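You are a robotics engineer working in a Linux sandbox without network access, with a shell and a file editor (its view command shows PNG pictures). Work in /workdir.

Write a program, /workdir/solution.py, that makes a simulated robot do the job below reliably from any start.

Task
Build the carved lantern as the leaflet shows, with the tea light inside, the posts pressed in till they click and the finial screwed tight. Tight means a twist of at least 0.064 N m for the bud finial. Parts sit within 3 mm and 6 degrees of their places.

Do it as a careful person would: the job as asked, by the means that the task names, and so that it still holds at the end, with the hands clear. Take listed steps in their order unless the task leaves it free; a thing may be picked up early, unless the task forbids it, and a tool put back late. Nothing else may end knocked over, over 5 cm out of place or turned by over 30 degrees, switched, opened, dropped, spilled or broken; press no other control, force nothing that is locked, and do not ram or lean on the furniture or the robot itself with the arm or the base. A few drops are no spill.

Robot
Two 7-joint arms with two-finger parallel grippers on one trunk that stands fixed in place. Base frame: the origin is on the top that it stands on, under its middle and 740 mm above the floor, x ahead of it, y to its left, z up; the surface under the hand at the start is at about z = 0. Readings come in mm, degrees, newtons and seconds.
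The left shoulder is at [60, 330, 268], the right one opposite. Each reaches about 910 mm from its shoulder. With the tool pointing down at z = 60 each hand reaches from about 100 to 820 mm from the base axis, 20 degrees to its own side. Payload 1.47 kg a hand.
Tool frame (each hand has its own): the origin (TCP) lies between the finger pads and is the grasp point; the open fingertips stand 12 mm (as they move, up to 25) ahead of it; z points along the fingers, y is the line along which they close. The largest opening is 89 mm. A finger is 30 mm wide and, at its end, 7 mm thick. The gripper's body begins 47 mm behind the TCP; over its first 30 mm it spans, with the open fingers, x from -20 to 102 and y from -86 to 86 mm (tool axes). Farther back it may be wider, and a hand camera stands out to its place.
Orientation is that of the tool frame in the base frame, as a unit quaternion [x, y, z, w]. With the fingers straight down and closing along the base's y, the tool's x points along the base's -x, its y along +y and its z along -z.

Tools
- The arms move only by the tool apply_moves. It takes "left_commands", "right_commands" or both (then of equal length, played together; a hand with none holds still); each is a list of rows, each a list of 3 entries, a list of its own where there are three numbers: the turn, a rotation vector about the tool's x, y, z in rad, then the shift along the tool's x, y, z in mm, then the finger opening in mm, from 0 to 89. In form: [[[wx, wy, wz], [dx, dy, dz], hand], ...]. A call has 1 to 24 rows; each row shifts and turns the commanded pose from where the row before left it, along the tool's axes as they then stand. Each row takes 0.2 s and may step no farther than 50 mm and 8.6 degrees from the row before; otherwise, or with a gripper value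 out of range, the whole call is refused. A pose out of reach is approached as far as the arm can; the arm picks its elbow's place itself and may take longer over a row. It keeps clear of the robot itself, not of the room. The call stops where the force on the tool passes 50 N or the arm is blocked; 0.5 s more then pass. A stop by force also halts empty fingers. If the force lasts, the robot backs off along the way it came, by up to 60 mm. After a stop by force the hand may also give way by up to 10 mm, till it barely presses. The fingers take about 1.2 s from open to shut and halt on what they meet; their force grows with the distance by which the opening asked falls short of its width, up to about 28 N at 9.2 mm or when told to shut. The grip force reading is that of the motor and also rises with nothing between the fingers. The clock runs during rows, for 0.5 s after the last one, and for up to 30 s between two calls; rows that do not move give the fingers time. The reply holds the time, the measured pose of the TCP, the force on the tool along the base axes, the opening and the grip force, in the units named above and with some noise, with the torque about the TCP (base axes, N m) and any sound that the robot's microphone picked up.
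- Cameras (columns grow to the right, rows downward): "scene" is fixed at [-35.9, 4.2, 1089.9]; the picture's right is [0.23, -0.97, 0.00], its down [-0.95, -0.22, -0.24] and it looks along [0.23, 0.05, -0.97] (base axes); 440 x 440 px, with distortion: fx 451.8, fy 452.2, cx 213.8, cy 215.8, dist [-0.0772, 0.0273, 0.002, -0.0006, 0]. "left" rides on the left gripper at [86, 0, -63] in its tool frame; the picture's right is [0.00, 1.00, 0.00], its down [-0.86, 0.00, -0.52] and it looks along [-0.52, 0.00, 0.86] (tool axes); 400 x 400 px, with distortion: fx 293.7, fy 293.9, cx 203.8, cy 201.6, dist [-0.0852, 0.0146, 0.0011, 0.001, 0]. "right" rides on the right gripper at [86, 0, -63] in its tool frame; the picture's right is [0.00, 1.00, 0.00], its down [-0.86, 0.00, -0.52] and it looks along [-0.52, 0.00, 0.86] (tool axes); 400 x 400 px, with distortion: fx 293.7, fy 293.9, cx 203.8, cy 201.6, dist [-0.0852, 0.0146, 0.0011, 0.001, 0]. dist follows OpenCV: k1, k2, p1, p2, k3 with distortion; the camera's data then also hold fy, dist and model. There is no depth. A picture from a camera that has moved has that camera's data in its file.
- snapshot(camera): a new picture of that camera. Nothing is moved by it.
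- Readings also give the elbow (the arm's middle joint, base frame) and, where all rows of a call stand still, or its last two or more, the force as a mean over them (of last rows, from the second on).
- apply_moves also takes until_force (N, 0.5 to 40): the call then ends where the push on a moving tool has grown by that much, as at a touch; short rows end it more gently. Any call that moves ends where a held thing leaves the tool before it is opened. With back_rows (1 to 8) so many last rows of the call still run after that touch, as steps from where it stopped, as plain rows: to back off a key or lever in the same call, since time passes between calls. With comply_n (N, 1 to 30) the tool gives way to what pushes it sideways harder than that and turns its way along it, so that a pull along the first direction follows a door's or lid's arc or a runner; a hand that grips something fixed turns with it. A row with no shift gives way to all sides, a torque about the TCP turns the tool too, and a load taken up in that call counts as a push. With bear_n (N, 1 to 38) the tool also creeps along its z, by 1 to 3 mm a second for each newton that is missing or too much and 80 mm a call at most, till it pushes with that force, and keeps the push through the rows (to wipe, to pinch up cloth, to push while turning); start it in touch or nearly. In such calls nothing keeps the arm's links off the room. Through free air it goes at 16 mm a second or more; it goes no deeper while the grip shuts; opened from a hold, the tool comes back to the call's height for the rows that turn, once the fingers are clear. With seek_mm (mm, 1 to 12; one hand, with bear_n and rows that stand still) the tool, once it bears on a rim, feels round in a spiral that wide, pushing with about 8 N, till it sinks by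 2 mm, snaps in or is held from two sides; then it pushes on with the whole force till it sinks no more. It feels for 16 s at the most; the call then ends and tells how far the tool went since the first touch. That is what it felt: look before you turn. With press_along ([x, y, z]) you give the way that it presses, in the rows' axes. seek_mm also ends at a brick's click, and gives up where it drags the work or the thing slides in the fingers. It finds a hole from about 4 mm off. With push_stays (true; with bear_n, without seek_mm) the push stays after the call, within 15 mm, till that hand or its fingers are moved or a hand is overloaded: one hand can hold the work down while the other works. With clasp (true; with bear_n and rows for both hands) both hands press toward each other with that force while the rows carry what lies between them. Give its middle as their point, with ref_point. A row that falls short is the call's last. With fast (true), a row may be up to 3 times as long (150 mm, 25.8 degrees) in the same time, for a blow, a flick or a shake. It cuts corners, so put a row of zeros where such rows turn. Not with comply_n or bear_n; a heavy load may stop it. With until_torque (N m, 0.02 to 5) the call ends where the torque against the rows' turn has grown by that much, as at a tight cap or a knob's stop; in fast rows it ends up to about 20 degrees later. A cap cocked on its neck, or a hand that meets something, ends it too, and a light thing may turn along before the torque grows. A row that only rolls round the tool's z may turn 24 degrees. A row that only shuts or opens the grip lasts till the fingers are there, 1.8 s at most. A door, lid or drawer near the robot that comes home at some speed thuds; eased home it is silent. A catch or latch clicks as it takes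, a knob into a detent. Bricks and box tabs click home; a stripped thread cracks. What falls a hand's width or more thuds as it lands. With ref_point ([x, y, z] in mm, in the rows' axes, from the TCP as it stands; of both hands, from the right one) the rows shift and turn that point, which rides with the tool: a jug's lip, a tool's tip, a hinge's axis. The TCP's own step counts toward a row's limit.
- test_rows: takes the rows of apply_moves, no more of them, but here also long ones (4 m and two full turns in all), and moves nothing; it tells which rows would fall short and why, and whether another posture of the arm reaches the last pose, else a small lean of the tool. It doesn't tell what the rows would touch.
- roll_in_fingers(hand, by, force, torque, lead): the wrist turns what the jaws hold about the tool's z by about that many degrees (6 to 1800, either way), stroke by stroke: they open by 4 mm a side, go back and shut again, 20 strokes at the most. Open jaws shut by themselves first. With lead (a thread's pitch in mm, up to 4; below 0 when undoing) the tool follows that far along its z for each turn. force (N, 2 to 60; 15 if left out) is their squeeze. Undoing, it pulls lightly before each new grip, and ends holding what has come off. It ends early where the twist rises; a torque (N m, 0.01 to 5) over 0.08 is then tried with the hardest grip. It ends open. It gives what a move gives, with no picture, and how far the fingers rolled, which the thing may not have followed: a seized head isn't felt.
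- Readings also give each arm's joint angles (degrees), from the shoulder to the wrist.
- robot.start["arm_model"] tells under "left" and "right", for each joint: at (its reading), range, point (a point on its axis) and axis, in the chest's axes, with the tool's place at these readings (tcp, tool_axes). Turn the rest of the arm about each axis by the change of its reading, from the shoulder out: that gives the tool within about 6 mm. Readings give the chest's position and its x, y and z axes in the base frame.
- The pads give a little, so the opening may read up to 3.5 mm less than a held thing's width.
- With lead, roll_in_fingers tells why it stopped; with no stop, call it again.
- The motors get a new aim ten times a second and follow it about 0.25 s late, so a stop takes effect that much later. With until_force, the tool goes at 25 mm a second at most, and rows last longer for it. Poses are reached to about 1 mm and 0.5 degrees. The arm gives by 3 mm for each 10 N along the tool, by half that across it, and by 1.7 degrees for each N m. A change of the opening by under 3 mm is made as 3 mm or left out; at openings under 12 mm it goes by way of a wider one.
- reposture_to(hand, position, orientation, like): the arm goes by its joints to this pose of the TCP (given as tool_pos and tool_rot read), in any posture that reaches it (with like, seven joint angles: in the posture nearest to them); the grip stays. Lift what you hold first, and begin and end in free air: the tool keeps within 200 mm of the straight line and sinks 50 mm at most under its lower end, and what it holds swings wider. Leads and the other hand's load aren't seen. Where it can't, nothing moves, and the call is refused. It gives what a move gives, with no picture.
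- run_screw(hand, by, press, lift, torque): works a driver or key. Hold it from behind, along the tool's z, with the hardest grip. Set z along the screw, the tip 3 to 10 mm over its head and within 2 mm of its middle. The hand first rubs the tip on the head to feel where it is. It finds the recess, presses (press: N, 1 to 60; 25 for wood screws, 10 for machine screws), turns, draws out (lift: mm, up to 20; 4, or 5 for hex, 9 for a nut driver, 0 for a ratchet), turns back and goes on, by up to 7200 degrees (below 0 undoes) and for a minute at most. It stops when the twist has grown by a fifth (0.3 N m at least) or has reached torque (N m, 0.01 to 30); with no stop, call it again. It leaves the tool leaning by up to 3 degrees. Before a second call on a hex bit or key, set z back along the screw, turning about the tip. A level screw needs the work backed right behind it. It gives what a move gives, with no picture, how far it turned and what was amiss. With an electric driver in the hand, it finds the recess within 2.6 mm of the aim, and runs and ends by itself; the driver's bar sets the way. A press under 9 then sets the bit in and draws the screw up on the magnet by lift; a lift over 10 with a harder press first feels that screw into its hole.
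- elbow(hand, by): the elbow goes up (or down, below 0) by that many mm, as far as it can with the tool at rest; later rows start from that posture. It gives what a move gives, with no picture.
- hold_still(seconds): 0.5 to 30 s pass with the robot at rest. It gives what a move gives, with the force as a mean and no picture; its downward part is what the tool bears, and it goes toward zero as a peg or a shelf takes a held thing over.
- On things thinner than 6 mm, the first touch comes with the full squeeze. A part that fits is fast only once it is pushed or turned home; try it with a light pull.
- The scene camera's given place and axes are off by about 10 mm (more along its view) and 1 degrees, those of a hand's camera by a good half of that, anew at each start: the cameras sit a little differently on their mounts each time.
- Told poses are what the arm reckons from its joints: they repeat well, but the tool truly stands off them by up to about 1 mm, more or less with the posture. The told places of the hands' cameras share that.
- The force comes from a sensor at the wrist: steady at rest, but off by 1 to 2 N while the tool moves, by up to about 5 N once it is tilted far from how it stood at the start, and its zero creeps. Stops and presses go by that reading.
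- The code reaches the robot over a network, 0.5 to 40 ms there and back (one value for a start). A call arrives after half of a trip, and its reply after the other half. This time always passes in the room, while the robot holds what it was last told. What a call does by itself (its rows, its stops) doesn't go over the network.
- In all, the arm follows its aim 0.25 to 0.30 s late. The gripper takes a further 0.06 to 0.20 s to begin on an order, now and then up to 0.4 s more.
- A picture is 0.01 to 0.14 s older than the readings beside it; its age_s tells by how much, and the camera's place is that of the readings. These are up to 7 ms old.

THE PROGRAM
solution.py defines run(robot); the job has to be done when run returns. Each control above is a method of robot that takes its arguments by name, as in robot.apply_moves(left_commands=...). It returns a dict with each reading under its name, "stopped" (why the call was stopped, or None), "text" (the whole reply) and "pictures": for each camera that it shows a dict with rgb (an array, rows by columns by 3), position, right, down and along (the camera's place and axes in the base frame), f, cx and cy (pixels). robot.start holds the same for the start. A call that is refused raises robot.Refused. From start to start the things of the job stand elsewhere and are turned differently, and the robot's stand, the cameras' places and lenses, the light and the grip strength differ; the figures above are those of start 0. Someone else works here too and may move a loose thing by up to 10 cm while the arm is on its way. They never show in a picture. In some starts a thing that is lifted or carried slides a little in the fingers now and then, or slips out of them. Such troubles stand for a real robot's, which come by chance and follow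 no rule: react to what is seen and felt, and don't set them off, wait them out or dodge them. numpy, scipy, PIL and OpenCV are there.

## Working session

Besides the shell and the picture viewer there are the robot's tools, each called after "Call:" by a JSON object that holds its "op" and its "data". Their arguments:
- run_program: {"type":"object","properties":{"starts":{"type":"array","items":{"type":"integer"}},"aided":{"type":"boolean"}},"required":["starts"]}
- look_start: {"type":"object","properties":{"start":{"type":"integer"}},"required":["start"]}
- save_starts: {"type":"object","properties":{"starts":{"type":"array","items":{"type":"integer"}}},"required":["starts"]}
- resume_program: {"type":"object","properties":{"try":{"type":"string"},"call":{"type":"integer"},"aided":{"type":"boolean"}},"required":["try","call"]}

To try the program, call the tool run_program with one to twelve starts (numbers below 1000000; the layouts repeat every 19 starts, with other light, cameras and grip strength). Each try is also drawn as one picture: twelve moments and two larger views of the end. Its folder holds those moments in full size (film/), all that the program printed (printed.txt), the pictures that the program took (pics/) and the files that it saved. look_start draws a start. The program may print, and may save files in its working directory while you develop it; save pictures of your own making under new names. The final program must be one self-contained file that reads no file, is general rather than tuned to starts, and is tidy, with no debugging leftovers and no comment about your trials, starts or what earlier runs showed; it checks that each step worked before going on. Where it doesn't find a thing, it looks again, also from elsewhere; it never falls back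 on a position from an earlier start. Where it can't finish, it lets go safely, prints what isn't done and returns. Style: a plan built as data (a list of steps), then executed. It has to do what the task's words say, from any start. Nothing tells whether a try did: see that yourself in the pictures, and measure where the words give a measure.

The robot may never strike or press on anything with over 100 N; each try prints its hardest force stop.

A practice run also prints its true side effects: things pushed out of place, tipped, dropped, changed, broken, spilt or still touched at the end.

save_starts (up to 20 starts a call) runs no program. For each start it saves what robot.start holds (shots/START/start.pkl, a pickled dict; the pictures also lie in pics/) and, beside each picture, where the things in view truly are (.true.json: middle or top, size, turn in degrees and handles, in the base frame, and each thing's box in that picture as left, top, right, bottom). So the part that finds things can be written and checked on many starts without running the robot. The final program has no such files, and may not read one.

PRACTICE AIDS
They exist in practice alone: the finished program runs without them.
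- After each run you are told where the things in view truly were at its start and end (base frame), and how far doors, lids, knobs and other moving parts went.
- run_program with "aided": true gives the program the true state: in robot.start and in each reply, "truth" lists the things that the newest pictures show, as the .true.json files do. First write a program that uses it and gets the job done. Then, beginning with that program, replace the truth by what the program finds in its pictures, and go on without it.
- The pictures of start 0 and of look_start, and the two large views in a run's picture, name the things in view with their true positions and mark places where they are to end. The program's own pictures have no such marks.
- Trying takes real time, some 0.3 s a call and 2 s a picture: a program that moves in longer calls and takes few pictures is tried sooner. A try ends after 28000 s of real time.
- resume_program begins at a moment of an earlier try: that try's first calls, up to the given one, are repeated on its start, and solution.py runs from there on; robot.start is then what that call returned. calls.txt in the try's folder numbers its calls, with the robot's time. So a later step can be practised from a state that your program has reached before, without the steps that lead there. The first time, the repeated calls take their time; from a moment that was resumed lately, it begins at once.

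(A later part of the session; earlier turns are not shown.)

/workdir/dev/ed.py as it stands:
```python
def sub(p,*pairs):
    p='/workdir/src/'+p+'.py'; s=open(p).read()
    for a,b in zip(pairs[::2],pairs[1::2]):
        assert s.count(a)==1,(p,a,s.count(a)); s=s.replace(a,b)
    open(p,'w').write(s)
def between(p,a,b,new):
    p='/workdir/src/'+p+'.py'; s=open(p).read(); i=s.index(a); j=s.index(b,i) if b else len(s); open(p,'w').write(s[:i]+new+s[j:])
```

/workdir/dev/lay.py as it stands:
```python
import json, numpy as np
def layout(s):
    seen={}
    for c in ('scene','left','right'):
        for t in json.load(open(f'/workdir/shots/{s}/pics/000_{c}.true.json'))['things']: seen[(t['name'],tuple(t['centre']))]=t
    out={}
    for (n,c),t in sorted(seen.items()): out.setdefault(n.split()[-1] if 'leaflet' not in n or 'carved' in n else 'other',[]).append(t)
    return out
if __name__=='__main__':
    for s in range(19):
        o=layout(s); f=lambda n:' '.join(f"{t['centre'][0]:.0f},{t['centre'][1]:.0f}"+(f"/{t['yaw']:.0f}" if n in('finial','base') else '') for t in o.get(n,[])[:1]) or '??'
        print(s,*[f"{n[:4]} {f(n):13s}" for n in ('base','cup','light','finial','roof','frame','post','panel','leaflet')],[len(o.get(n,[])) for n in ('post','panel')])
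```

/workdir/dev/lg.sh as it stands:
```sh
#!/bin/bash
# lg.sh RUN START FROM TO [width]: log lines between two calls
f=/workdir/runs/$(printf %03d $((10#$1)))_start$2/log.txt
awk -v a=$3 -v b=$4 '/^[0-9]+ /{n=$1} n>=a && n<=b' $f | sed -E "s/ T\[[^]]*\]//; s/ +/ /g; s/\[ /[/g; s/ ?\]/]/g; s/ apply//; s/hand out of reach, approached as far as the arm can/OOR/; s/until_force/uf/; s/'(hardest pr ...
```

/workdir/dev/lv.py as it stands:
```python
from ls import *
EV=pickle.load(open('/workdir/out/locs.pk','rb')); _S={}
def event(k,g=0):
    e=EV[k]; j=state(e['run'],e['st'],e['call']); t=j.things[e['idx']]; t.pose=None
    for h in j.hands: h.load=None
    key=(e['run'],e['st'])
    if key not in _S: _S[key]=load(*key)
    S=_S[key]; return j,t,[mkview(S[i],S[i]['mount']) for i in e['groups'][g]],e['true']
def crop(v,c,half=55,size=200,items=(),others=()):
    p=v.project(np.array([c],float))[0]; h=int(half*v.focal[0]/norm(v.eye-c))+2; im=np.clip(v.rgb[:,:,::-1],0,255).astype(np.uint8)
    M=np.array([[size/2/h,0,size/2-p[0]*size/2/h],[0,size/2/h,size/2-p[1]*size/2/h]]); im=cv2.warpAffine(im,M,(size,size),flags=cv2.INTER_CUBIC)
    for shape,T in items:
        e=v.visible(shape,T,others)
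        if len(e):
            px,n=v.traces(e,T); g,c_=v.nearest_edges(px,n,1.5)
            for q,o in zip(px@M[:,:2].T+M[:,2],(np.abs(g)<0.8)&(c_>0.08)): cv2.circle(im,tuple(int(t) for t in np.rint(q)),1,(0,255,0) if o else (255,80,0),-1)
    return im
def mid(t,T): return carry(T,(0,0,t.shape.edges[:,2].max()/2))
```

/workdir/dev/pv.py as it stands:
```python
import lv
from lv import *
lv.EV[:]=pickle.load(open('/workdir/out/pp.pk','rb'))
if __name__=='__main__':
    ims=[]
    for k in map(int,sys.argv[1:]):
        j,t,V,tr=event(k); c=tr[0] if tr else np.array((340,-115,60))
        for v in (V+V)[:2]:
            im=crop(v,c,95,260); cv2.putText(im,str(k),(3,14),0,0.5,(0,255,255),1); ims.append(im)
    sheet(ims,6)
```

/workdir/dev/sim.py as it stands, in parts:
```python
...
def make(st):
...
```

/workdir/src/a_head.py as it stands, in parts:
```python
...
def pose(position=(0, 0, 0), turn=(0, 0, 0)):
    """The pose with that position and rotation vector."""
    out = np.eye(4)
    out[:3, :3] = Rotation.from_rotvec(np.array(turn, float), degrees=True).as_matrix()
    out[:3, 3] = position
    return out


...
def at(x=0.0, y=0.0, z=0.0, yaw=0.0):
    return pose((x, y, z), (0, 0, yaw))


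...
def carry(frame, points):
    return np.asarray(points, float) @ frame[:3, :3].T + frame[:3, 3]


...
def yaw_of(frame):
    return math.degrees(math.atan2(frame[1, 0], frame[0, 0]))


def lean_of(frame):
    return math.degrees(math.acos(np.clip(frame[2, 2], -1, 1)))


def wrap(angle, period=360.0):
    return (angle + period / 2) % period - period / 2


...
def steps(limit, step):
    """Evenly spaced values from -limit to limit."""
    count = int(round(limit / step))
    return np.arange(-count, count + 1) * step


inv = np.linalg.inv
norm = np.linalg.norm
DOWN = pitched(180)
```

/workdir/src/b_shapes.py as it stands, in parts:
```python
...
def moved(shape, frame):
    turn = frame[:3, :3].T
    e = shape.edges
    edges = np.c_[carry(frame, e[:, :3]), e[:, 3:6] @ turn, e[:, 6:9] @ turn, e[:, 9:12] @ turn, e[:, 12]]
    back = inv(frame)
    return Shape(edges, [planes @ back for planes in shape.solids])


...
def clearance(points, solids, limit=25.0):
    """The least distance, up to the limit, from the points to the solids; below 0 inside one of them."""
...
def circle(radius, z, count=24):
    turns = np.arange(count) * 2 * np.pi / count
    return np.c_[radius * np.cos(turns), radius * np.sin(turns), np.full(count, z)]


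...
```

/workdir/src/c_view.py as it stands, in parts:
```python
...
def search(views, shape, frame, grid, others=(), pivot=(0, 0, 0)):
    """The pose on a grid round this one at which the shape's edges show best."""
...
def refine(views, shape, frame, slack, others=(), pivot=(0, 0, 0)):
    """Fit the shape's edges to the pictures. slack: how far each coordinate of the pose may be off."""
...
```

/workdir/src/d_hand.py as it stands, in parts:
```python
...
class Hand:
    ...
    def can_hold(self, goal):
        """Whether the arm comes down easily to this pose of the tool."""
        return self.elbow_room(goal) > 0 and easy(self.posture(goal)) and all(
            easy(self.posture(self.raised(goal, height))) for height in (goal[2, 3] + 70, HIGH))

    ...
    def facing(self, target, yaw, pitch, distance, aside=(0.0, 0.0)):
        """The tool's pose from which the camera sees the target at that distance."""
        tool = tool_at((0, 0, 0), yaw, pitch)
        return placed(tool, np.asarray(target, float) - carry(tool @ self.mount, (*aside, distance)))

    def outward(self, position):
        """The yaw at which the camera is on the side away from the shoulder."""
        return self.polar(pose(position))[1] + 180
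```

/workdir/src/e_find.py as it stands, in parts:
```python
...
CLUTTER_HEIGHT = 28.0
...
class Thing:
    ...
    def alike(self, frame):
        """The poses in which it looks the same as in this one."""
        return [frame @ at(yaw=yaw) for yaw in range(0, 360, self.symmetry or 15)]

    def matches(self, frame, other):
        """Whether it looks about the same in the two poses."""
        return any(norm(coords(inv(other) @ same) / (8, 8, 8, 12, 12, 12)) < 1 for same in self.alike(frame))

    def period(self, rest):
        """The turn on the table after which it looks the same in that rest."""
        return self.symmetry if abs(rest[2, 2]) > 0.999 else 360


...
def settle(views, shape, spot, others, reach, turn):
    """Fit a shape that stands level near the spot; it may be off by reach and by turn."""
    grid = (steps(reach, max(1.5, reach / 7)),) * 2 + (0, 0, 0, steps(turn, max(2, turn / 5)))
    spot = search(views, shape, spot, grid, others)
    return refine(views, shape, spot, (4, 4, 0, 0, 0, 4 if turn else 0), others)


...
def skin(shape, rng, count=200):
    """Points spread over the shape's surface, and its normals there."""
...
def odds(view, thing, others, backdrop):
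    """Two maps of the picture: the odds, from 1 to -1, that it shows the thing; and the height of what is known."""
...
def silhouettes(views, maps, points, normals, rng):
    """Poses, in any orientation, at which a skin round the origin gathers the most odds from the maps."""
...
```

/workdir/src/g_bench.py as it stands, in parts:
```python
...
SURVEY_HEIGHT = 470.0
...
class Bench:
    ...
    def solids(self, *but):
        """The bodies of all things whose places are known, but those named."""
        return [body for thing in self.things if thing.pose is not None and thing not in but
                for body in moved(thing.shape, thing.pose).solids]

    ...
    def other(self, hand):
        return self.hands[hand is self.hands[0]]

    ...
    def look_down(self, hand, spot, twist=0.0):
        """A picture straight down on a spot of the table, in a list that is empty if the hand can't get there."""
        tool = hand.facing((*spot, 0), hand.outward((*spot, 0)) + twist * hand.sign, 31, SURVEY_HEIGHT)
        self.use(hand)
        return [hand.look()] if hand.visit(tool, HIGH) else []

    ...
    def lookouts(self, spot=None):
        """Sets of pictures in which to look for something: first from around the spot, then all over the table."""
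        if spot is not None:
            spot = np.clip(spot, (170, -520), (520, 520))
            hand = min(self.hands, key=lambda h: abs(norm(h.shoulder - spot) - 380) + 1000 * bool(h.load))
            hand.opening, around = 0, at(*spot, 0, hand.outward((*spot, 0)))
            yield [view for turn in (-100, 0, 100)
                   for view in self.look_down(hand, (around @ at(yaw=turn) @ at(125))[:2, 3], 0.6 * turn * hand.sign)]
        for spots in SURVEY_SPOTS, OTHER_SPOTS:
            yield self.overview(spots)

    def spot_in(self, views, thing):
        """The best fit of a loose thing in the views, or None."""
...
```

View /workdir/out/a.png

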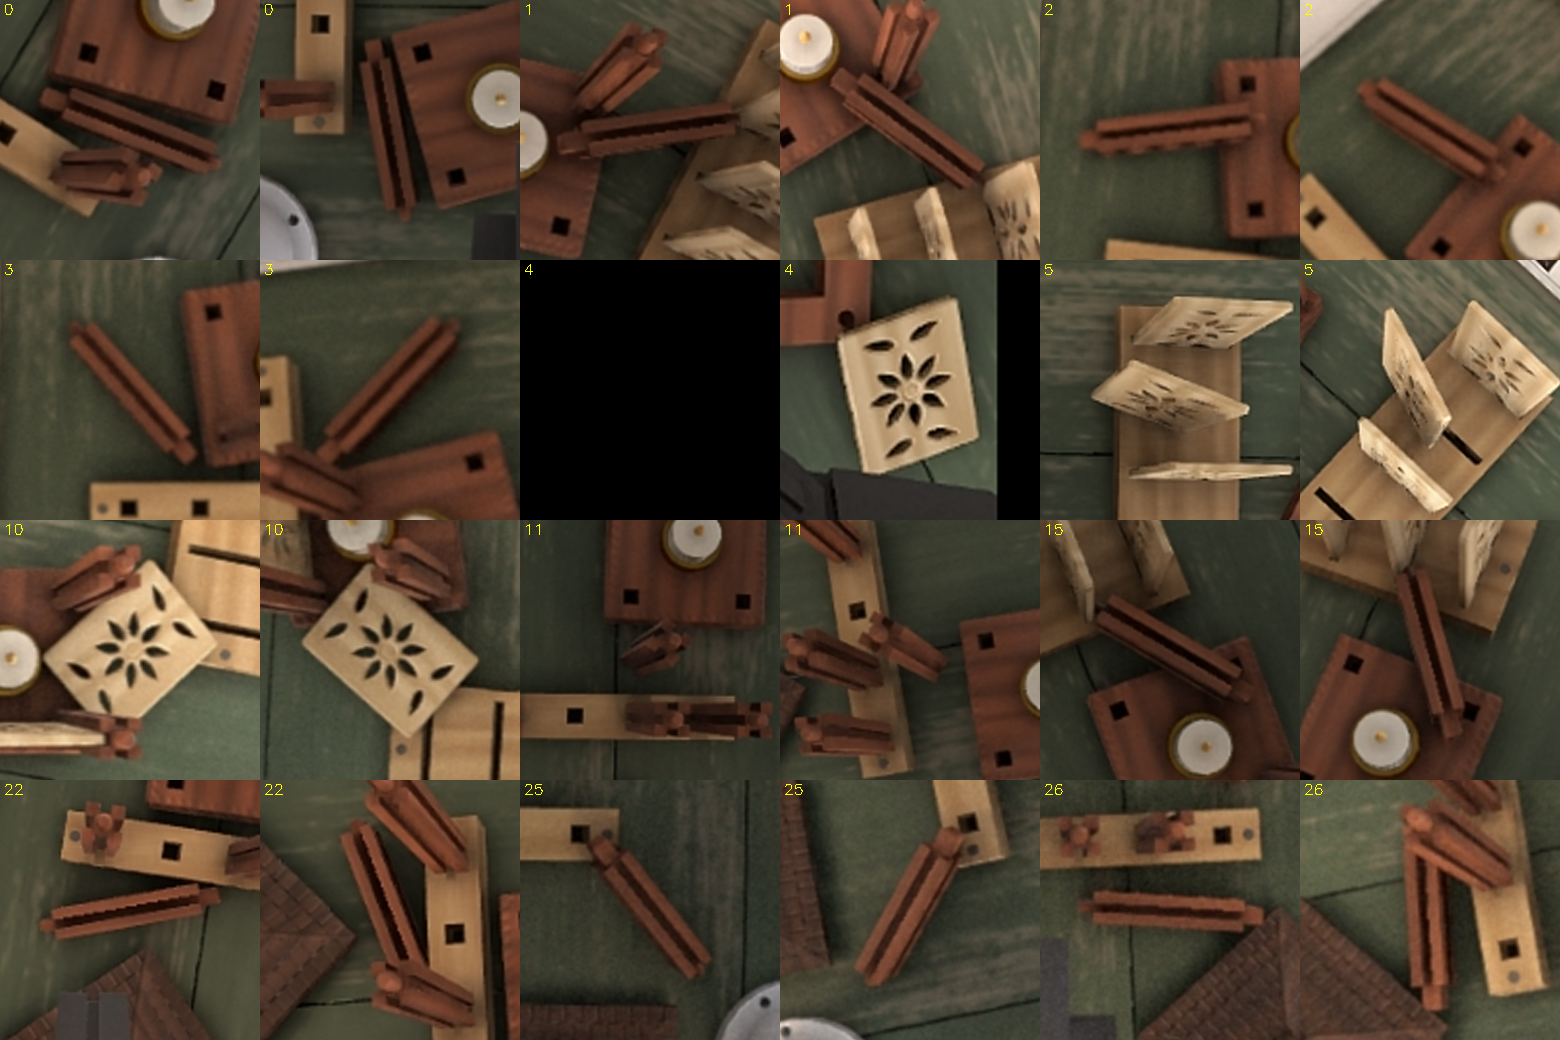

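```bash
cd /workdir/dev; ./lg.sh 39 14 224 335 170 | grep -v "astray\|gathered" | cut -c1-190 | head -120
```

```text
224 l [275.3 63.6 329.9] y93.7 [-0.16 0.01] F[0.2, -0.1, -0.1] w38.1 g0.0 J[27 -28 19 125 9 82 -44] el549 
== state 224 locate
225 l [397.7 160.4 381.5] y87.6 [0.1 31.1] F[0.6, 0.2, -0.5] w0.0 g22.8 J[26 -27 -13 123 25 78 -83] el553 
226 l [397.4 160.1 381.4] y87.7 [0.04 31.] F[0.5, 0.2, -0.2] w0.0 g22.7 J[26 -27 -13 123 25 78 -83] el553 
227 snap left # 47
228 l [242.5 15.5 381.5] y145.7 [0.07 30.86] F[0.1, 0.2, 0.2] w0.0 g22.6 J[12 -59 35 138 29 64 0] el457 
229 elbow l [242.7 15.8 382.3] y145.3 [0.34 30.85] F[0.4, 0.1, 0.0] w0.0 g22.9 J[51 -45 12 139 -5 58 29] el512 {'by': 300} ['left OOR: row 1']
230 l [158.2 -13.1 382.1] y170.1 [0.01 30.86] F[0.5, 0.2, 0.4] w0.0 g22.9 J[40 -42 36 128 -4 73 63] el515 
231 elbow l [158.6 -13.2 382.5] y169.9 [0.06 30.87] F[0.4, 0.1, 0.0] w0.0 g22.3 J[68 -32 18 127 -21 77 78] el542 {'by': 300} ['left OOR: row 1']
232 l [159.4 -14.2 382.6] y169.9 [0.06 30.87] F[0.3, 0.3, 0.0] w0.0 g22.7 J[68 -32 18 127 -21 76 78] el542 
233 snap left # 48
flat [(np.float64(0.33), 132)]
located post [325. 163. 16.] 93 0.81 261.8
 loc post ([325.0, 163.0, 16.0], 93) true [([320.0, 163.0, 11.0], 90)] 2 pics
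plan post right 22.54 [73. 28. 0. 118. -60. 36. 132.] [28. 13. 0. 133. 46. 81. 27.]
234 l [342.5 68.9 374.6] y-168.7 [0.17 26.35] F[0.6, 0.4, 0.2] w0.0 g22.7 J[55 -28 1 125 -25 74 72] el551 
235 l [473.6 276.7 365.9] y-144.0 [0.13 20.55] F[0.3, 0.0, 0.1] w0.0 g22.5 J[42 -25 -21 121 -27 73 64] el555 
236 l [456.4 541.2 356.5] y-119.8 [-0.01 15.56] F[0.0, 0.3, -0.2] w0.0 g22.6 J[29 -23 -42 115 -28 73 54] el553 
237 l [274.6 760.6 347.7] y-95.9 [0.28 10.25] F[0.2, -0.1, -0.3] w0.0 g22.7 J[19 -24 -66 107 -29 76 42] el543 
238 l [-19.1 835.4 338.] y-71.4 [0.35 4.63] F[0.6, 0.4, 0.0] w0.0 g23.3 J[7 -31 -85 95 -33 84 33] el523 
239 elbow l [-19.5 835.9 338.4] y-71.4 [0.19 4.65] F[0.4, 0.4, 0.1] w0.0 g22.5 J[37 -4 -134 97 -4 76 12] el558 {'by': 300} ['left OOR: row 1']
240 l [-286.5 743.9 330.6] y-50.1 [0.15 -0.06] F[0.2, 0.2, -0.4] w0.0 g23.0 J[20 -15 -145 85 -8 83 6] el541 
241 l [-286.8 743.5 330.9] y-50.1 [0.1 0.05] F[0.1, 0.2, -0.2] w0.0 g22.5 J[20 -15 -145 85 -8 83 6] el541 
242 repos l [-287.5 743.9 330.] y-50.1 [0.3 -0.11] F[0.2, 0.3, 0.0] w0.0 g22.3 J[-127 13 -3 84 1 83 -1] el542 {like: [-130.49, 12.49, -0.0, 84.65, -0.43, 82.84, 2.99]} 
243 l [-286.9 742.8 330.5] y-50.1 [-0.26 0.01] F[0.5, 0.4, -0.2] w0.0 g22.8 J[-127 12 -4 85 0 83 0] el543 
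244 r [-25.9 -862. 326.4] y68.7 [-0.96 5.1] F[-0.3, 0.1, -0.2] w38.3 g0.0 J[-110 8 12 93 -2 74 13] el552 
245 r [295.4 -812.7 321.6] y90.4 [-3.05 11.05] F[-0.3, 0.1, -0.3] w38.3 g0.1 J[-86 2 23 102 -4 64 28] el559 
246 r [525.1 -585.7 316.8] y111.9 [-4.12 17.2] F[-0.4, 0.3, -0.1] w38.3 g0.1 J[-64 -3 37 110 -8 57 45] el563 
247 r [531. -269.3 311.5] y133.4 [-5.68 22.82] F[-0.6, 0.1, 0.0] w38.3 g0.1 J[-48 -25 54 124 7 53 50] el546 
248 r [455.3 23.7 306.5] y155.1 [-6.63 29.03] F[-0.2, 0.2, -0.2] w38.3 g0.0 J[-43 -29 81 113 6 53 64] el528 
249 elbow r [455.6 23.7 306.7] y155.3 [-6.81 28.88] F[-0.2, 0.3, -0.3] w38.3 g0.0 J[-36 -13 82 113 -15 54 79] el555 {'by': 300} ['right OOR: row 1']
250 r [256. 162.1 304.4] y171.4 [-8. 33.34] F[-0.3, 0.1, -0.2] w38.3 g0.1 J[-18 -22 89 111 -11 56 87] el539 
251 r [255.8 161.7 330.2] y171.5 [-7.95 33.13] F[-0.3, 0.5, -0.2] w38.3 g0.2 J[-17 -22 86 108 -11 60 85] el542 
252 repos r [257.1 161.8 330.] y171.2 [-8.25 33.09] F[-0.6, 0.2, -0.2] w38.3 g0.0 J[64 1 17 106 -36 68 102] el560 {like: [81.10, 1.42, 0.0, 105.62, -35.92, 68.24, 102.0]}
253 r [256.5 162.1 78.6] y171.5 [-7.86 33.47] F[-0.5, 0.2, -0.4] w38.3 g0.1 J[65 21 14 121 -60 45 132] el522 
254 snap right # 49
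sight post follow [-0.28 -0.12 -0.01 0. 0. 0.12] 0.6 72 | [-0.31 -0.14 -0.02 0. 0. 0.14] 0.58 70 
255 r [261.2 162. 72.4] y171.4 [-7.88 33.35] F[-0.3, 0.1, -0.3] w38.3 g0.1 J[65 22 13 120 -61 44 133] el520 
256 r [287.6 165.2 33.6] y171.4 [-7.88 33.35] F[-0.4, 0.2, -0.3] w38.3 g0.1 J[64 29 10 118 -66 40 136] el500 {'uf': 5} 
257 snap right # 50
sight post follow [0.22 -0.16 -0.06 0. 0. -0.02] 0.49 57 | [0.44 -0.24 -0.02 0. 0. 0.03] 0.5 58 
258 r [287.3 165.4 33.6] y171.5 [-7.85 33.36] F[0.2, -0.9, 0.4] w21.9 g27.9 J[64 29 10 118 -66 40 136] el500 
259 r [286.9 165.8 58.2] y171.5 [-7.85 33.36] F[-0.3, 0.1, -0.6] w21.9 g27.9 J[63 26 11 118 -63 42 132] el510 
260 r [284.8 129.5 286.7] y168.3 [-6.65 17.47] F[-0.1, 0.2, -0.6] w21.9 g28.1 J[55 -1 15 112 -18 61 90] el562 
261 r [257.6 -10.1 286.9] y155.4 [-1.36 -44.57] F[0.2, 0.4, -0.5] w21.9 g27.8 J[41 -7 -6 122 37 91 52] el565 
262 r [246.6 -43.4 286.1] y152.3 [0.04 -59.93] F[0.1, 0.4, -0.3] w21.9 g27.7 J[37 -5 -12 126 44 101 45] el564 
263 r [246.8 -43.2 172.2] y152.3 [0.04 -59.93] F[0.1, 0.5, -0.4] w21.9 g27.6 J[37 6 -10 132 45 88 32] el554 
264 snap right # 51
load [-0.2 0.07 -0.07 -0.02 -0.05 0.03] 0.49 48
sight base follow [0. 0. 0. 0. 0. 0.] 0.0 0 | [0. 0. 0. 0. 0. 0.] 0.0 0 
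! c264 s4 put the first post in : the base is not where it was
265 r [338.2 -101.5 330.1] y142.8 [0.27 -54.13] F[0.2, 0.6, -0.6] w21.9 g27.7 J[28 -2 -16 113 40 107 48] el563 
266 r [428.4 -297.3 329.8] y123.6 [-0.24 -43.29] F[-0.3, 0.5, -0.8] w21.9 g28.0 J[14 1 -29 104 29 108 42] el560 
267 r [434.1 -547.6 330.1] y104.6 [0.06 -31.79] F[-0.1, 0.1, -0.6] w21.9 g27.7 J[-7 16 -41 85 25 111 30] el539 
268 r [258.3 -755.6 328.9] y85.4 [0.11 -20.95] F[-0.3, 0.5, -0.8] w21.9 g28.2 J[-29 22 -53 79 23 108 14] el527 
269 r [-25.2 -830.8 329.2] y66.5 [0.14 -9.84] F[0.0, 0.2, -0.4] w21.9 g27.7 J[-54 26 -63 79 22 98 -2] el522 
270 r [-287.5 -743. 329.1] y50.1 [-0.05 -0.1] F[0.2, -0.1, -0.4] w21.9 g27.7 J[-77 26 -69 84 24 87 -16] el524 
271 r [-287.6 -743. 329.5] y50.1 [-0.05 -0.1] F[-0.3, 0.1, -0.4] w21.9 g28.1 J[-77 26 -69 84 24 87 -16] el524 
272 r [-287.4 -743.9 437.6] y50.1 [0.1 -0.05] F[-0.1, 0.3, -0.5] w21.9 g27.7 J[-95 31 -63 53 29 109 -14] el508 
273 repos r [-287.3 -743.4 437.6] y50.1 [-0.31 0.15] F[-0.3, 0.3, -0.5] w21.9 g27.5 J[-128 20 -3 56 2 104 -1] el525 {like: [-129.50, 20.54, 0.0, 54.93, -0.87, 104.54, -2.
274 l [-27. 846.1 339.3] y-92.3 [-0.11 5.67] F[0.6, 0.0, -0.1] w0.0 g23.0 J[-107 4 7 95 1 75 -12] el557 
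275 l [275.4 784. 350.5] y-141.2 [-0.09 12.2] F[0.4, 0.0, -0.5] w0.0 g22.9 J[-86 -5 18 105 8 69 -31] el564 
276 l [479.9 569.7 361.5] y170.5 [0.04 18.95] F[0.2, 0.3, 0.0] w0.0 g22.3 J[-69 -12 30 110 22 68 -54] el564 
277 l [522.2 287.2 372.6] y121.7 [-0.05 25.24] F[0.4, -0.2, 0.1] w0.0 g22.7 J[-48 -17 37 112 35 75 -78] el561 
278 l [423.2 69.5 381.8] y79.4 [-0. 31.07] F[0.7, 0.1, 0.1] w0.0 g23.1 J[-33 -20 44 110 45 87 -96] el557 
279 l [422.7 70.2 381.7] y79.5 [0.02 31.05] F[0.5, 0.2, 0.0] w0.0 g22.9 J[-33 -20 44 110 45 87 -96] el557 
280 snap left # 52
281 r [-287.7 -743.5 330.1] y50.2 [0.15 0.06] F[-0.3, 0.2, -0.1] w21.9 g27.8 J[-126 13 -5 85 1 83 -1] el543 
282 r [-287.7 -743.4 329.8] y50.2 [0.21 -0.1] F[-0.4, 0.0, -0.6] w21.9 g28.0 J[-126 13 -5 85 1 83 -1] el543 
283 l [210.6 124. 382.] y123.9 [0.2 30.97] F[0.2, 0.1, 0.0] w0.0 g22.8 J[-23 -85 18 144 50 104 -56] el344 
284 elbow l [211. 124.3 382.2] y123.9 [0.28 31.05] F[0.3, 0.1, -0.2] w0.0 g22.1 J[32 -72 8 149 18 73 -20] el409 {'by': 300} ['left OOR: row 1']
285 l [210.4 125.2 382.] y123.9 [0.2 30.97] F[0.3, 0.0, -0.2] w0.0 g22.9 J[32 -72 8 149 18 73 -20] el408 
286 snap left # 53
287 l [167.9 -83.8 381.9] y168.2 [-0.03 30.78] F[0.2, 0.6, 0.3] w0.0 g22.7 J[1 -54 57 116 24 74 40] el462 
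288 elbow l [167.7 -83.4 381.8] y168.1 [0.04 30.9] F[0.3, 0.4, -0.4] w0.0 g23.1 J[45 -24 36 117 -16 71 73] el554 {'by': 300} ['left OOR: row 1']
289 l [167.6 -83.4 382.2] y168.1 [0.05 30.79] F[0.2, 0.4, -0.1] w0.0 g22.2 J[45 -24 37 117 -16 71 73] el554 
290 snap left # 54
lantern [290.67 -14.83 0.06 0. 0. 62.18] 0.88 641
291 l [374.8 16.6 374.7] y-170.9 [0.14 26.56] F[0.1, 0.2, 0.1] w0.0 g23.1 J[33 -18 19 117 -18 68 66] el562 
292 l [516.1 250. 366.5] y-146.7 [0.11 21.25] F[0.2, 0.0, -0.1] w0.0 g22.9 J[17 -14 0 115 -18 67 56] el565 
293 l [497.4 534.6 357.5] y-122.7 [0.33 15.94] F[0.6, -0.1, -0.3] w0.0 g22.7 J[1 -10 -20 110 -14 67 42] el565 
294 l [310.1 763.6 348.9] y-98.1 [-0.03 10.66] F[0.2, 0.7, 0.0] w0.0 g22.5 J[-16 -5 -40 104 -8 70 28] el563 
295 l [14.2 848.4 340.5] y-74.3 [0.16 5.3] F[0.4, 0.5, -0.1] w0.0 g22.4 J[-35 8 -64 95 7 76 6] el555 
296 l [-287.1 743.6 330.9] y-49.9 [-0.05 0.1] F[0.1, 1.2, -0.4] w0.0 g22.1 J[-78 24 -66 84 22 86 -14] el528 
297 l [-287.1 743.5 331.4] y-49.8 [-0.05 0.1] F[0.3, 0.5, -0.1] w0.0 g22.7 J[-78 24 -66 84 22 86 -14] el528 
298 l [-287.1 743.6 331.4] y-49.8 [-0.05 0.1] F[0.4, 0.6, -0.1] w0.0 g22.8 J[-78 24 -66 84 22 86 -14] el528 
299 repos l [-286.9 743.5 330.2] y-50.1 [0.2 -0.16] F[0.2, 0.1, -0.1] w0.0 g23.2 J[-127 13 -4 84 1 83 -1] el543 {like: [-130.49, 12.49, -0.0, 84.65, -0.43, 82.84, 2.99]} 
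plan post right 11.13 load [34. 25. 0. 117. 50. 82. 33.]
300 r [-64.6 -840.3 394.4] y64.3 [-0.14 -7.77] F[-0.5, 0.0, -0.7] w21.9 g27.9 J[-108 21 6 60 0 106 13] el522 
301 r [243.7 -802.2 393.4] y83.3 [-0.19 -17.52] F[0.0, 0.1, -0.8] w21.9 g28.4 J[-83 28 17 52 1 117 31] el504 
302 r [463.7 -602.6 393.5] y102.2 [-0.27 -27.89] F[-0.2, 0.2, -0.6] w21.9 g28.1 J[-60 29 29 54 7 120 48] el502 
303 r [450.7 -321.4 393.5] y121.6 [-0.13 -37.77] F[-0.3, 0.1, -1.0] w21.9 g27.6 J[-50 4 36 89 25 114 50] el557 
304 r [387.7 -67.1 394.] y140.4 [-0.07 -47.81] F[0.1, -0.2, -0.8] w21.9 g27.9 J[-37 6 56 94 36 106 63] el556 
305 r [289.7 38.1 395.2] y152.5 [-0.34 -54.1] F[0.0, 0.2, -0.5] w21.9 g28.2 J[-26 7 62 98 43 103 66] el556 
306 r [289.2 38.8 173.5] y152.6 [-0.4 -54.11] F[0.2, 0.4, -0.4] w21.9 g27.8 J[-16 24 57 120 31 72 52] el524 
307 snap right # 55
load [-0.02 0. -0.06 -0. 0.01 -0.01] 0.63 62
sight base follow [-0.38 0.16 0.07 0. 0. -0.16] 0.83 15 | [-2.19 -2.61 -0.01 0. 0. 0.35] 0.84 16 
308 r [289.3 38.8 139.5] y152.2 [-0.41 -54.27] F[0.1, 0.5, -0.4] w21.9 g27.6 J[-14 28 54 121 30 67 51] el511 {'uf': 4} 
309 snap right # 56
load [0.02 -0.01 0.05 0.01 0.02 -0.03] 0.66 65
sight base follow [-0.07 -0.37 0.07 0. 0. -0.16] 0.64 62 | [-0.92 -0.42 0.04 0. 0. -1.08] 0.72 70 SHIFT
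310 r [289.3 38.4 139.4] y151.1 [-0.31 -54.15] F[0.0, 0.2, -0.4] w21.9 g28.3 J[-14 28 54 122 30 67 51] el513 
offer (0, 0)
311 r [289.2 38.5 134.8] y151.1 [-0.31 -54.15] F[-0.2, 0.2, -0.5] w21.9 g27.5 J[-14 28 54 122 30 66 51] el511 {'uf': 4} 
312 r [288.6 39.1 123.2] y151.1 [-0.47 -54.45] F[-0.9, 1.0, 0.4] w21.9 g27.8 J[-13 30 53 122 30 64 50] el506 {'uf': 3} ['TOUCH']
313 snap right # 57
load [0.1 -0.01 -0.04 -0.01 0.05 0.04] 0.68 67
314 r [289.3 37.6 115.5] y151.1 [-0.28 -54.25] F[-0.5, -0.1, 1.1] w21.9 g27.7 J[-12 31 52 122 29 64 50] el503 {'uf': 6} ['TOUCH']
315 r [289.3 37.5 115.5] y151.1 [-0.28 -54.25] F[-0.1, 0.1, 0.0] w38.3 g0.0 J[-12 31 52 122 29 64 50] el503 
316 r [328.3 15.9 147.6] y151.1 [-0.31 -54.15] F[-0.1, 0.2, -0.2] w38.3 g0.0 J[-15 29 51 116 27 72 51] el507 
317 snap right # 58
rise post follow [0.05 0.07 0.14 0. 0. -0.01] 0.77 79 | [0.09 0.07 0.13 0. 0. -0.01] 0.78 80 
RISE post 0.13
318 r [328.5 15.7 147.6] y151.1 [-0.28 -54.25] F[-0.2, 0.2, -0.2] w38.3 g0.0 J[-15 29 51 116 27 72 51] el507 
== state 318 next 5
===== 5 press the first post till it clicks
319 r [328.4 15.7 147.5] y151.1 [-0.28 -54.25] F[0.0, 0.3, -0.3] w0.0 g20.4 J[-15 29 51 116 27 72 51] el507 
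320 r [328.3 16.1 203.1] y151.1 [-0.31 -54.15] F[-0.1, 0.1, -0.1] w0.0 g21.2 J[-18 23 53 114 30 80 53] el526 
321 r [271.8 47.5 185.] y150.9 [0.14 -0.08] F[-0.4, 0.0, -0.3] w0.0 g20.9 J[-12 -12 70 128 14 57 79] el558 
```

```bash
cd /workdir/dev; cat a5.py; cat > p2.py <<'E'
from pv import *
import io,contextlib
from multiprocessing import Pool
def one(a):
    k,g=a; j,t,V,tr=event(k,g); t0=time.time(); buf=io.StringIO()
    with contextlib.redirect_stdout(buf): f=j.spot_in(V,t)
    if os.environ.get('V'): print(buf.getvalue())
    if f is None: return f'{k} None'
    c=mid(t,f.pose); l=lean_of(f.pose); pickle.dump(f.pose,open(f'/tmp/fit{k}.pk','wb'))
    return f"{k} {t.name} {len(V)}v err {(c-tr[0]).round() if tr else c.round()} lean {l:.0f}/{tr and tr[1]} az {math.degrees(math.atan2(f.pose[1,2],f.pose[0,2])):.0f} s{f.score:.2f} n{f.count:.0f} {time.time()-t0:.0f}s"
if __name__=='__main__':
    ks=list(map(int,sys.argv[1:])) or [0,1,2,3,4,5,8,9,10,11,12,13,15,16,17,20,22,23,24,25,26,27,28]
    with Pool(2) as p:
        for r in p.imap(one,[(k,{4:1,9:1}.get(k,0)) for k in ks]): print(r,flush=True)
E
V=1 python3 p2.py 22 26 2>&1 | cut -c1-150
```

```text
from lv import *
import io,contextlib
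ks=list(map(int,sys.argv[2:])) or range(len(EV)); verbose=sys.argv[1]=='v'
for k in ks:
    g=1 if k in (5,18,31,37,46,51) else 0
    j,t,V,tr=event(k,g); t0=time.time()
    with contextlib.redirect_stdout(sys.stdout if verbose else io.StringIO()): f=j.spot_in(V,t)
    if f: err=norm(mid(t,f.pose)-tr['centre']); de=lean_of(f.pose)-tr['tilt']
    print(k,t.name,tr['centre'],tr['tilt'],'->',f and f"{err:.1f}mm {de:.0f}deg s{f.score:.2f} n{f.count:.0f}",f'{time.time()-t0:.0f}s','' if f and err<(6 if tr['tilt']%90>2 else 3) and abs(de)<7 else '<<<<<',flush=True)
22 post 2v err [0. 0. 4.] lean 95/90 az 19 s0.87 n280 26s
26 post 2v err [5. 0. 2.] lean 93/90 az 173 s0.81 n262 29s
flat [(np.float64(0.28), 114)]
   gathered [2.01 1.82 1.68 1.29 1.18 1.11 0.97 0.78 0.66 0.29]
   astray [362. 211.  23.] 101 -> [364. 210.  16.] 98 0.76 301 -3
   astray [362. 211.  23.] 79 -> [357. 208.  18.] 76 0.66 255 -8
   astray [355. 206.  17.] 81 -> [353. 207.  13.] 89 0.74 274 -1
   astray [355. 206.  17.] 99 -> [357. 209.  12.] 90 0.78 304 0
   astray [357. 208.  13.] 82 -> [357. 208.  13.] 79 0.7 292 -10
   astray [357. 208.  13.] 98 -> [364. 210.  14.] 95 0.87 329 -2
   astray [362. 212.   4.] 90 -> [364. 210.  11.] 90 0.85 319 0
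   astray [362. 212.   4.] 90 -> [358. 208.  10.] 91 0.76 299 -2
   astray [357. 206.  23.] 72 -> [357. 209.  18.] 74 0.58 257 -10
   astray [357. 206.  23.] 108 -> [362. 207.  29.] 113 0.53 258 -3
   astray [357. 209.  11.] 66 -> [357. 208.  12.] 64 0.59 244 -26
   astray [357. 209.  11.] 114 -> [353. 206.  15.] 119 0.57 243 -19
   astray [362. 211.  23.] 0 -> [362. 208.  26.] 0 0.37 151 -48
   astray [362. 211.  23.] 180 -> [362. 207.  22.] 180 0.37 133 -39
   astray [355. 206.  17.] 0 -> [360. 207.  -1.] 0 0.39 142 -75
   astray [355. 206.  17.] 180 -> [351. 200.  34.] 180 0.39 132 -27
   astray [357. 208.  13.] 0 -> [362. 206.  33.] 0 0.37 153 -40
   astray [357. 208.  13.] 180 -> [361. 207.  21.] 180 0.35 124 -40
```

```bash
cd /workdir/dev; cp -r ../src ../bak/src_0845; cat > e1.py <<'E'
from ed import *
between('e_find','def find_astray','def merit','''def steady(points, solids):
    """Whether a body with these points on it is held up on all sides of its middle, by the table or the solids."""
    gaps = np.min([points[:, 2]] + [(points @ planes[:, :3].T + planes[:, 3]).max(axis=1) for planes in solids], axis=0)
    feet = points[gaps < 5] - (points.min(axis=0) + points.max(axis=0)) / 2
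    return (feet @ circle(1, 0).T).max(axis=0, initial=-99).min() > -6


def find_astray(views, thing, others, backdrop):
    """The best fit of a thing that may lie anyhow, on the table or on something else; or None."""
    shape, turns, rng = thing.shape, bool(thing.symmetry), np.random.default_rng(0)
    points, normals = skin(shape, rng)
    middle, size = points.mean(axis=0) * (0, 0, 1), norm(np.ptp(points, axis=0))
    tilts = steps(min(16, 900 / size), min(8, 450 / size))
    spins = steps(45, 15) if np.ptp(points[:, :2]) < 30 else tilts
    eye = np.mean([view.eye for view in views], axis=0)

    def weighed(fit, weight=1.0):
        body = carry(fit.pose, np.vstack([shape.edges[:, :3], points]))
        gap = min(clearance(body, others, 40), body[:, 2].min())
        print("   astray", carry(fit.pose, middle).round(), round(lean_of(fit.pose)), round(fit.score, 2), fit.count, round(gap), steady(body, others), weight)  # dev
        weight *= (-15 < gap < CLUTTER_HEIGHT) * (1.0 if gap > -6 and steady(body, others) else 0.75)
        return fit._replace(count=fit.count * weight)

    def fitted(start, tips):
        tilt, turn = tilts if tips else 0, spins if turns else 0
        grid = (steps(6, 3), steps(6, 3), steps(6 if tips else 21, 3), tilt, tilt, turn)
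        return weighed(refine(views, shape, search(views, shape, start, grid, others, middle),
                              (5, 5, 5, 6 * tips, 6 * tips, 6 * turns), others, middle), 0.85 if tips else 1.0)

    def grounded(frame):
        """The fit in the nearest rest on the table, where the views see the thing in about the same direction."""
        turn, rest = min(((same @ inv(rest), rest) for same in thing.alike(frame) for rest in (np.eye(4), *thing.rests)),
                         key=lambda pair: lean_of(pair[0]))
        ray = carry(frame, middle) - eye
        spot = eye + ray * (carry(rest, middle)[2] - eye[2]) / ray[2]
        fit = settle(views, moved(shape, rest), at(*spot[:2], 0, yaw_of(turn)), others, 12, 8 * bool(thing.period(rest)))
        return weighed(fit._replace(pose=fit.pose @ rest))

    def distinct(frames, count):
        """The first few of the frames that differ, each also turned over."""
        starts = []
        for frame in frames:
            if len(starts) < 2 * count and not any(thing.matches(frame @ pose(-middle), other) for other in starts):
                starts += [frame @ flip @ pose(-middle) for flip in (np.eye(4), DOWN)]
        return starts

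    frames = silhouettes(views, [odds(view, thing, others, backdrop) for view in views], points - middle, normals, rng)
    level = [at(*frame[:3, 3], yaw_of(frame)) for frame in frames]
    fits = [fitted(start, True) for start in distinct(frames, 6)]
    fits += [fitted(start, False) for start in distinct(level, 3)]
    best = [fit.pose @ pose(middle) for fit in sorted(fits, key=lambda fit: fit.score, reverse=True)]
    fits += [grounded(start) for start in distinct(best, 2)]
    return max(fits, key=merit, default=None)


''')
E
python3 e1.py; rm e1.py; time python3 p2.py
```

```text
0 post 2v err [-0.  0.  0.] lean 90/90 az -169 s0.75 n446 21s
1 post 3v err [0. 0. 1.] lean 96/95 az -51 s0.77 n449 31s
2 post 3v err [0. 0. 0.] lean 73/73 az -170 s0.72 n575 28s
3 post 2v err [-1.  0. -0.] lean 90/90 az -49 s0.76 n365 1s
4 panel 2v err [ 1. -1. -1.] lean 101/81 az -100 s0.90 n193 14s
5 panel 3v err [ 350. -122.   72.] lean 0/None az 0 s0.62 n233 15s
8 post 3v err [-0. -1. -0.] lean 0/0 az 0 s0.79 n631 23s
9 panel 3v err [ 0. -1.  0.] lean 90/90 az -43 s0.93 n386 1s
10 panel 2v err [ 2.  0. 10.] lean 85/86 az -37 s0.65 n116 10s
11 post 2v err [-1.  1. -0.] lean 0/0 az 0 s0.87 n410 16s
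12 post 2v err [-1.  0. -0.] lean 0/0 az 0 s0.81 n348 16s
13 post 2v err [-1.  1. -0.] lean 0/0 az 0 s0.81 n382 16s
15 post 3v err [-2. -2. -2.] lean 74/96 az -49 s0.56 n205 24s
16 post 3v err [ 11.  -4. -26.] lean 90/90 az 120 s0.56 n121 24s
17 post 2v err [ 11. -71.  82.] lean 93/90 az -165 s0.48 n54 7s
20 post 3v err [ -7.   4. -26.] lean 90/90 az 120 s0.52 n83 22s
22 post 2v err [0. 0. 0.] lean 90/90 az 19 s0.85 n321 15s
23 post 2v err [1. 1. 0.] lean 90/90 az -93 s0.76 n373 15s
24 post 2v err [-0. -0.  0.] lean 90/90 az 47 s0.72 n270 14s
25 post 2v err [ 0. -0.  1.] lean 103/103 az 133 s0.81 n434 16s
26 post 2v err [0. 0. 0.] lean 90/90 az -6 s0.92 n346 16s
27 post 2v err [ 0.  0. -0.] lean 90/90 az -119 s0.79 n329 1s
28 post 2v err [-0. -0. -0.] lean 90/90 az -163 s0.86 n489 1s
real	2m55.800s
user	5m33.193s
sys	0m13.294s
```

```bash
cd /workdir/dev; cat > p3.py <<'E'
from sim import *
j=make(0)
for spot in [(228,243),(193,99),(296,76),(275,63),(272,103),(288,127),(364,133),(281,-86),(170,0),(500,0),(500,400),(170,450)]:
    spot=np.array(spot,float); s=''
    hand = min(j.hands, key=lambda h: abs(norm(h.shoulder - spot) - 380))
    for h in (hand,j.other(hand)):
      around=at(*spot,0,h.outward((*spot,0))); s+='  |'+h.side[0]
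      for turn in (-100,0,100,180):
        p=(around@at(yaw=turn)@at(125))[:2,3]; s+=' '
        for tw in (0.6*wrap(turn,360)*(turn!=180),0,-60,60,120,-120):
            tool=h.facing((*p,0),h.outward((*p,0))+tw,31,SURVEY_HEIGHT); s+='Y' if h.can_hold(tool) else '.'
    print(spot,s)
E
python3 p3.py
```

```text
[228. 243.]   |l YYYYYY ...... YYYYYY YYYYYY  |r ...... YYYYY. YYYY.. YY....
[193.  99.]   |r YYYYY. YYYYYY YYYYYY YY.Y..  |l YYYYYY ..YY.Y YYYYYY YYYYYY
[296.  76.]   |l YYYYYY ..YYYY YYYYYY YYYYYY  |r YYYY.. YYYYYY YYYY.. YYYY..
[275.  63.]   |l YYYYYY ..YYYY YYYYYY YYYYYY  |r YYYYY. YYYYYY YYYYYY YYYY..
[272. 103.]   |l YYYYYY ..YYYY YYYYYY YYYYYY  |r YYYY.. YYYYYY YYYY.. YYYY..
[288. 127.]   |l YYYYYY ..YYYY YYYYYY YYYYYY  |r YYYY.. YYYYYY YYYY.. YYYY..
[364. 133.]   |l YYYYYY YYYYYY YYYYYY YYYYYY  |r YYYY.. YYYYYY YYYY.. YYYY..
[281. -86.]   |r YYYYYY ..YYYY YYYYYY YYYYYY  |l YYYY.. YYYYYY YYYY.. YYYY..
[170.   0.]   |l YYYYYY ..YYYY YYYYYY YYYY.Y  |r YYYYYY ..YYYY YYYYYY YYYYY.
[500.   0.]   |l YYYY.. YYYYYY YYYY.. YYYY..  |r YYYY.. YYYYYY YYYY.. YYYY..
[500. 400.]   |l YYYYYY YYYYYY YYYYYY YYYY..  |r ...... YY.... ...... ......
[170. 450.]   |l Y.YYYY ...... Y.YYYY YYYYYY  |r ...... ...... ...... ......
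```

```bash
cd /workdir/dev; cat > e1.py <<'E'
from ed import *
sub('e_find',"""    best = [fit.pose @ pose(middle) for fit in sorted(fits, key=lambda fit: fit.score, reverse=True)]
    fits += [grounded(start) for start in distinct(best, 2)]
""","""    for start in distinct([fit.pose @ pose(middle) for fit in sorted(fits, key=lambda fit: -fit.score)], 2):
        fits += [fitted(start, True), grounded(start)]
""")
sub('g_bench',"""            yield [view for turn in (-100, 0, 100)
                   for view in self.look_down(hand, (around @ at(yaw=turn) @ at(125))[:2, 3], 0.6 * turn * hand.sign)]
""","""            yield [view for turn, twist in ((-90, -60), (180, 0), (90, 60), (0, 60))
                   for view in self.look_down(hand, (around @ at(yaw=turn) @ at(125))[:2, 3], twist * hand.sign)]
""")
E
python3 e1.py; rm e1.py; V=1 python3 p2.py 15 16 | cut -c1-120;  python3 pv.py 15 16 17 20 10 5
```

```text
15 post 3v err [-2. -2. -2.] lean 81/96 az -50 s0.58 n208 29s
16 post 3v err [ 11.  -4. -26.] lean 90/90 az 120 s0.56 n121 31s
flat [(np.float64(0.15), 116), (np.float64(0.22), 126), (np.float64(0.22), 66), (np.float64(0.14), 34)]
   gathered [1.46 1.2  0.94 0.88 0.64 0.59 0.5  0.46 0.38 0.35]
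   astray [250. -61.  28.] 65 0.33 248 -10 True 0.85
   astray [250. -64.  31.] 115 0.3 238 -9 True 0.85
   astray [242. -41.  -0.] 25 0.42 185 -70 True 0.85
   astray [244. -38.  -3.] 154 0.46 188 -60 True 0.85
   astray [240. -40.  13.] 43 0.48 230 -45 True 0.85
   astray [238. -36.  12.] 139 0.52 249 -36 True 0.85
   astray [251. -40.  24.] 72 0.36 190 -13 True 0.85
   astray [257. -35.  19.] 107 0.34 164 -13 True 0.85
   astray [255. -67.  19.] 51 0.48 306 -32 True 0.85
   astray [256. -69.  17.] 126 0.46 277 -22 True 0.85
   astray [239. -36.   9.] 44 0.45 204 -48 True 0.85
   astray [237. -36.  13.] 138 0.48 236 -35 True 0.85
   astray [255. -67.   9.] 0 0.41 285 -65 True 1.0
   astray [261. -75.  12.] 180 0.37 260 -50 True 1.0
   astray [241. -42.  -3.] 0 0.4 173 -77 True 1.0
   astray [241. -42. -10.] 180 0.4 147 -72 True 1.0
   astray [239. -39.  -2.] 0 0.47 194 -75 True 1.0
   astray [241. -42. -10.] 180 0.46 162 -72 True 1.0
   astray [233. -29.  11.] 138 0.46 203 -37 True 0.85
   astray [241. -27.  11.] 90 0.56 161 -13 True 1.0
   astray [236. -35.   9.] 41 0.47 214 -51 True 0.85
   astray [218. -23.  73.] 0 0.42 153 -13 True 1.0
   astray [253. -63.  24.] 57 0.52 317 -21 True 0.85
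   astray [255. -51.  11.] 90 0.46 150 -13 True 1.0
   astray [252. -61.  21.] 123 0.48 290 -15 True 0.85
   astray [260. -59.  11.] 90 0.45 133 -13 True 1.0
```

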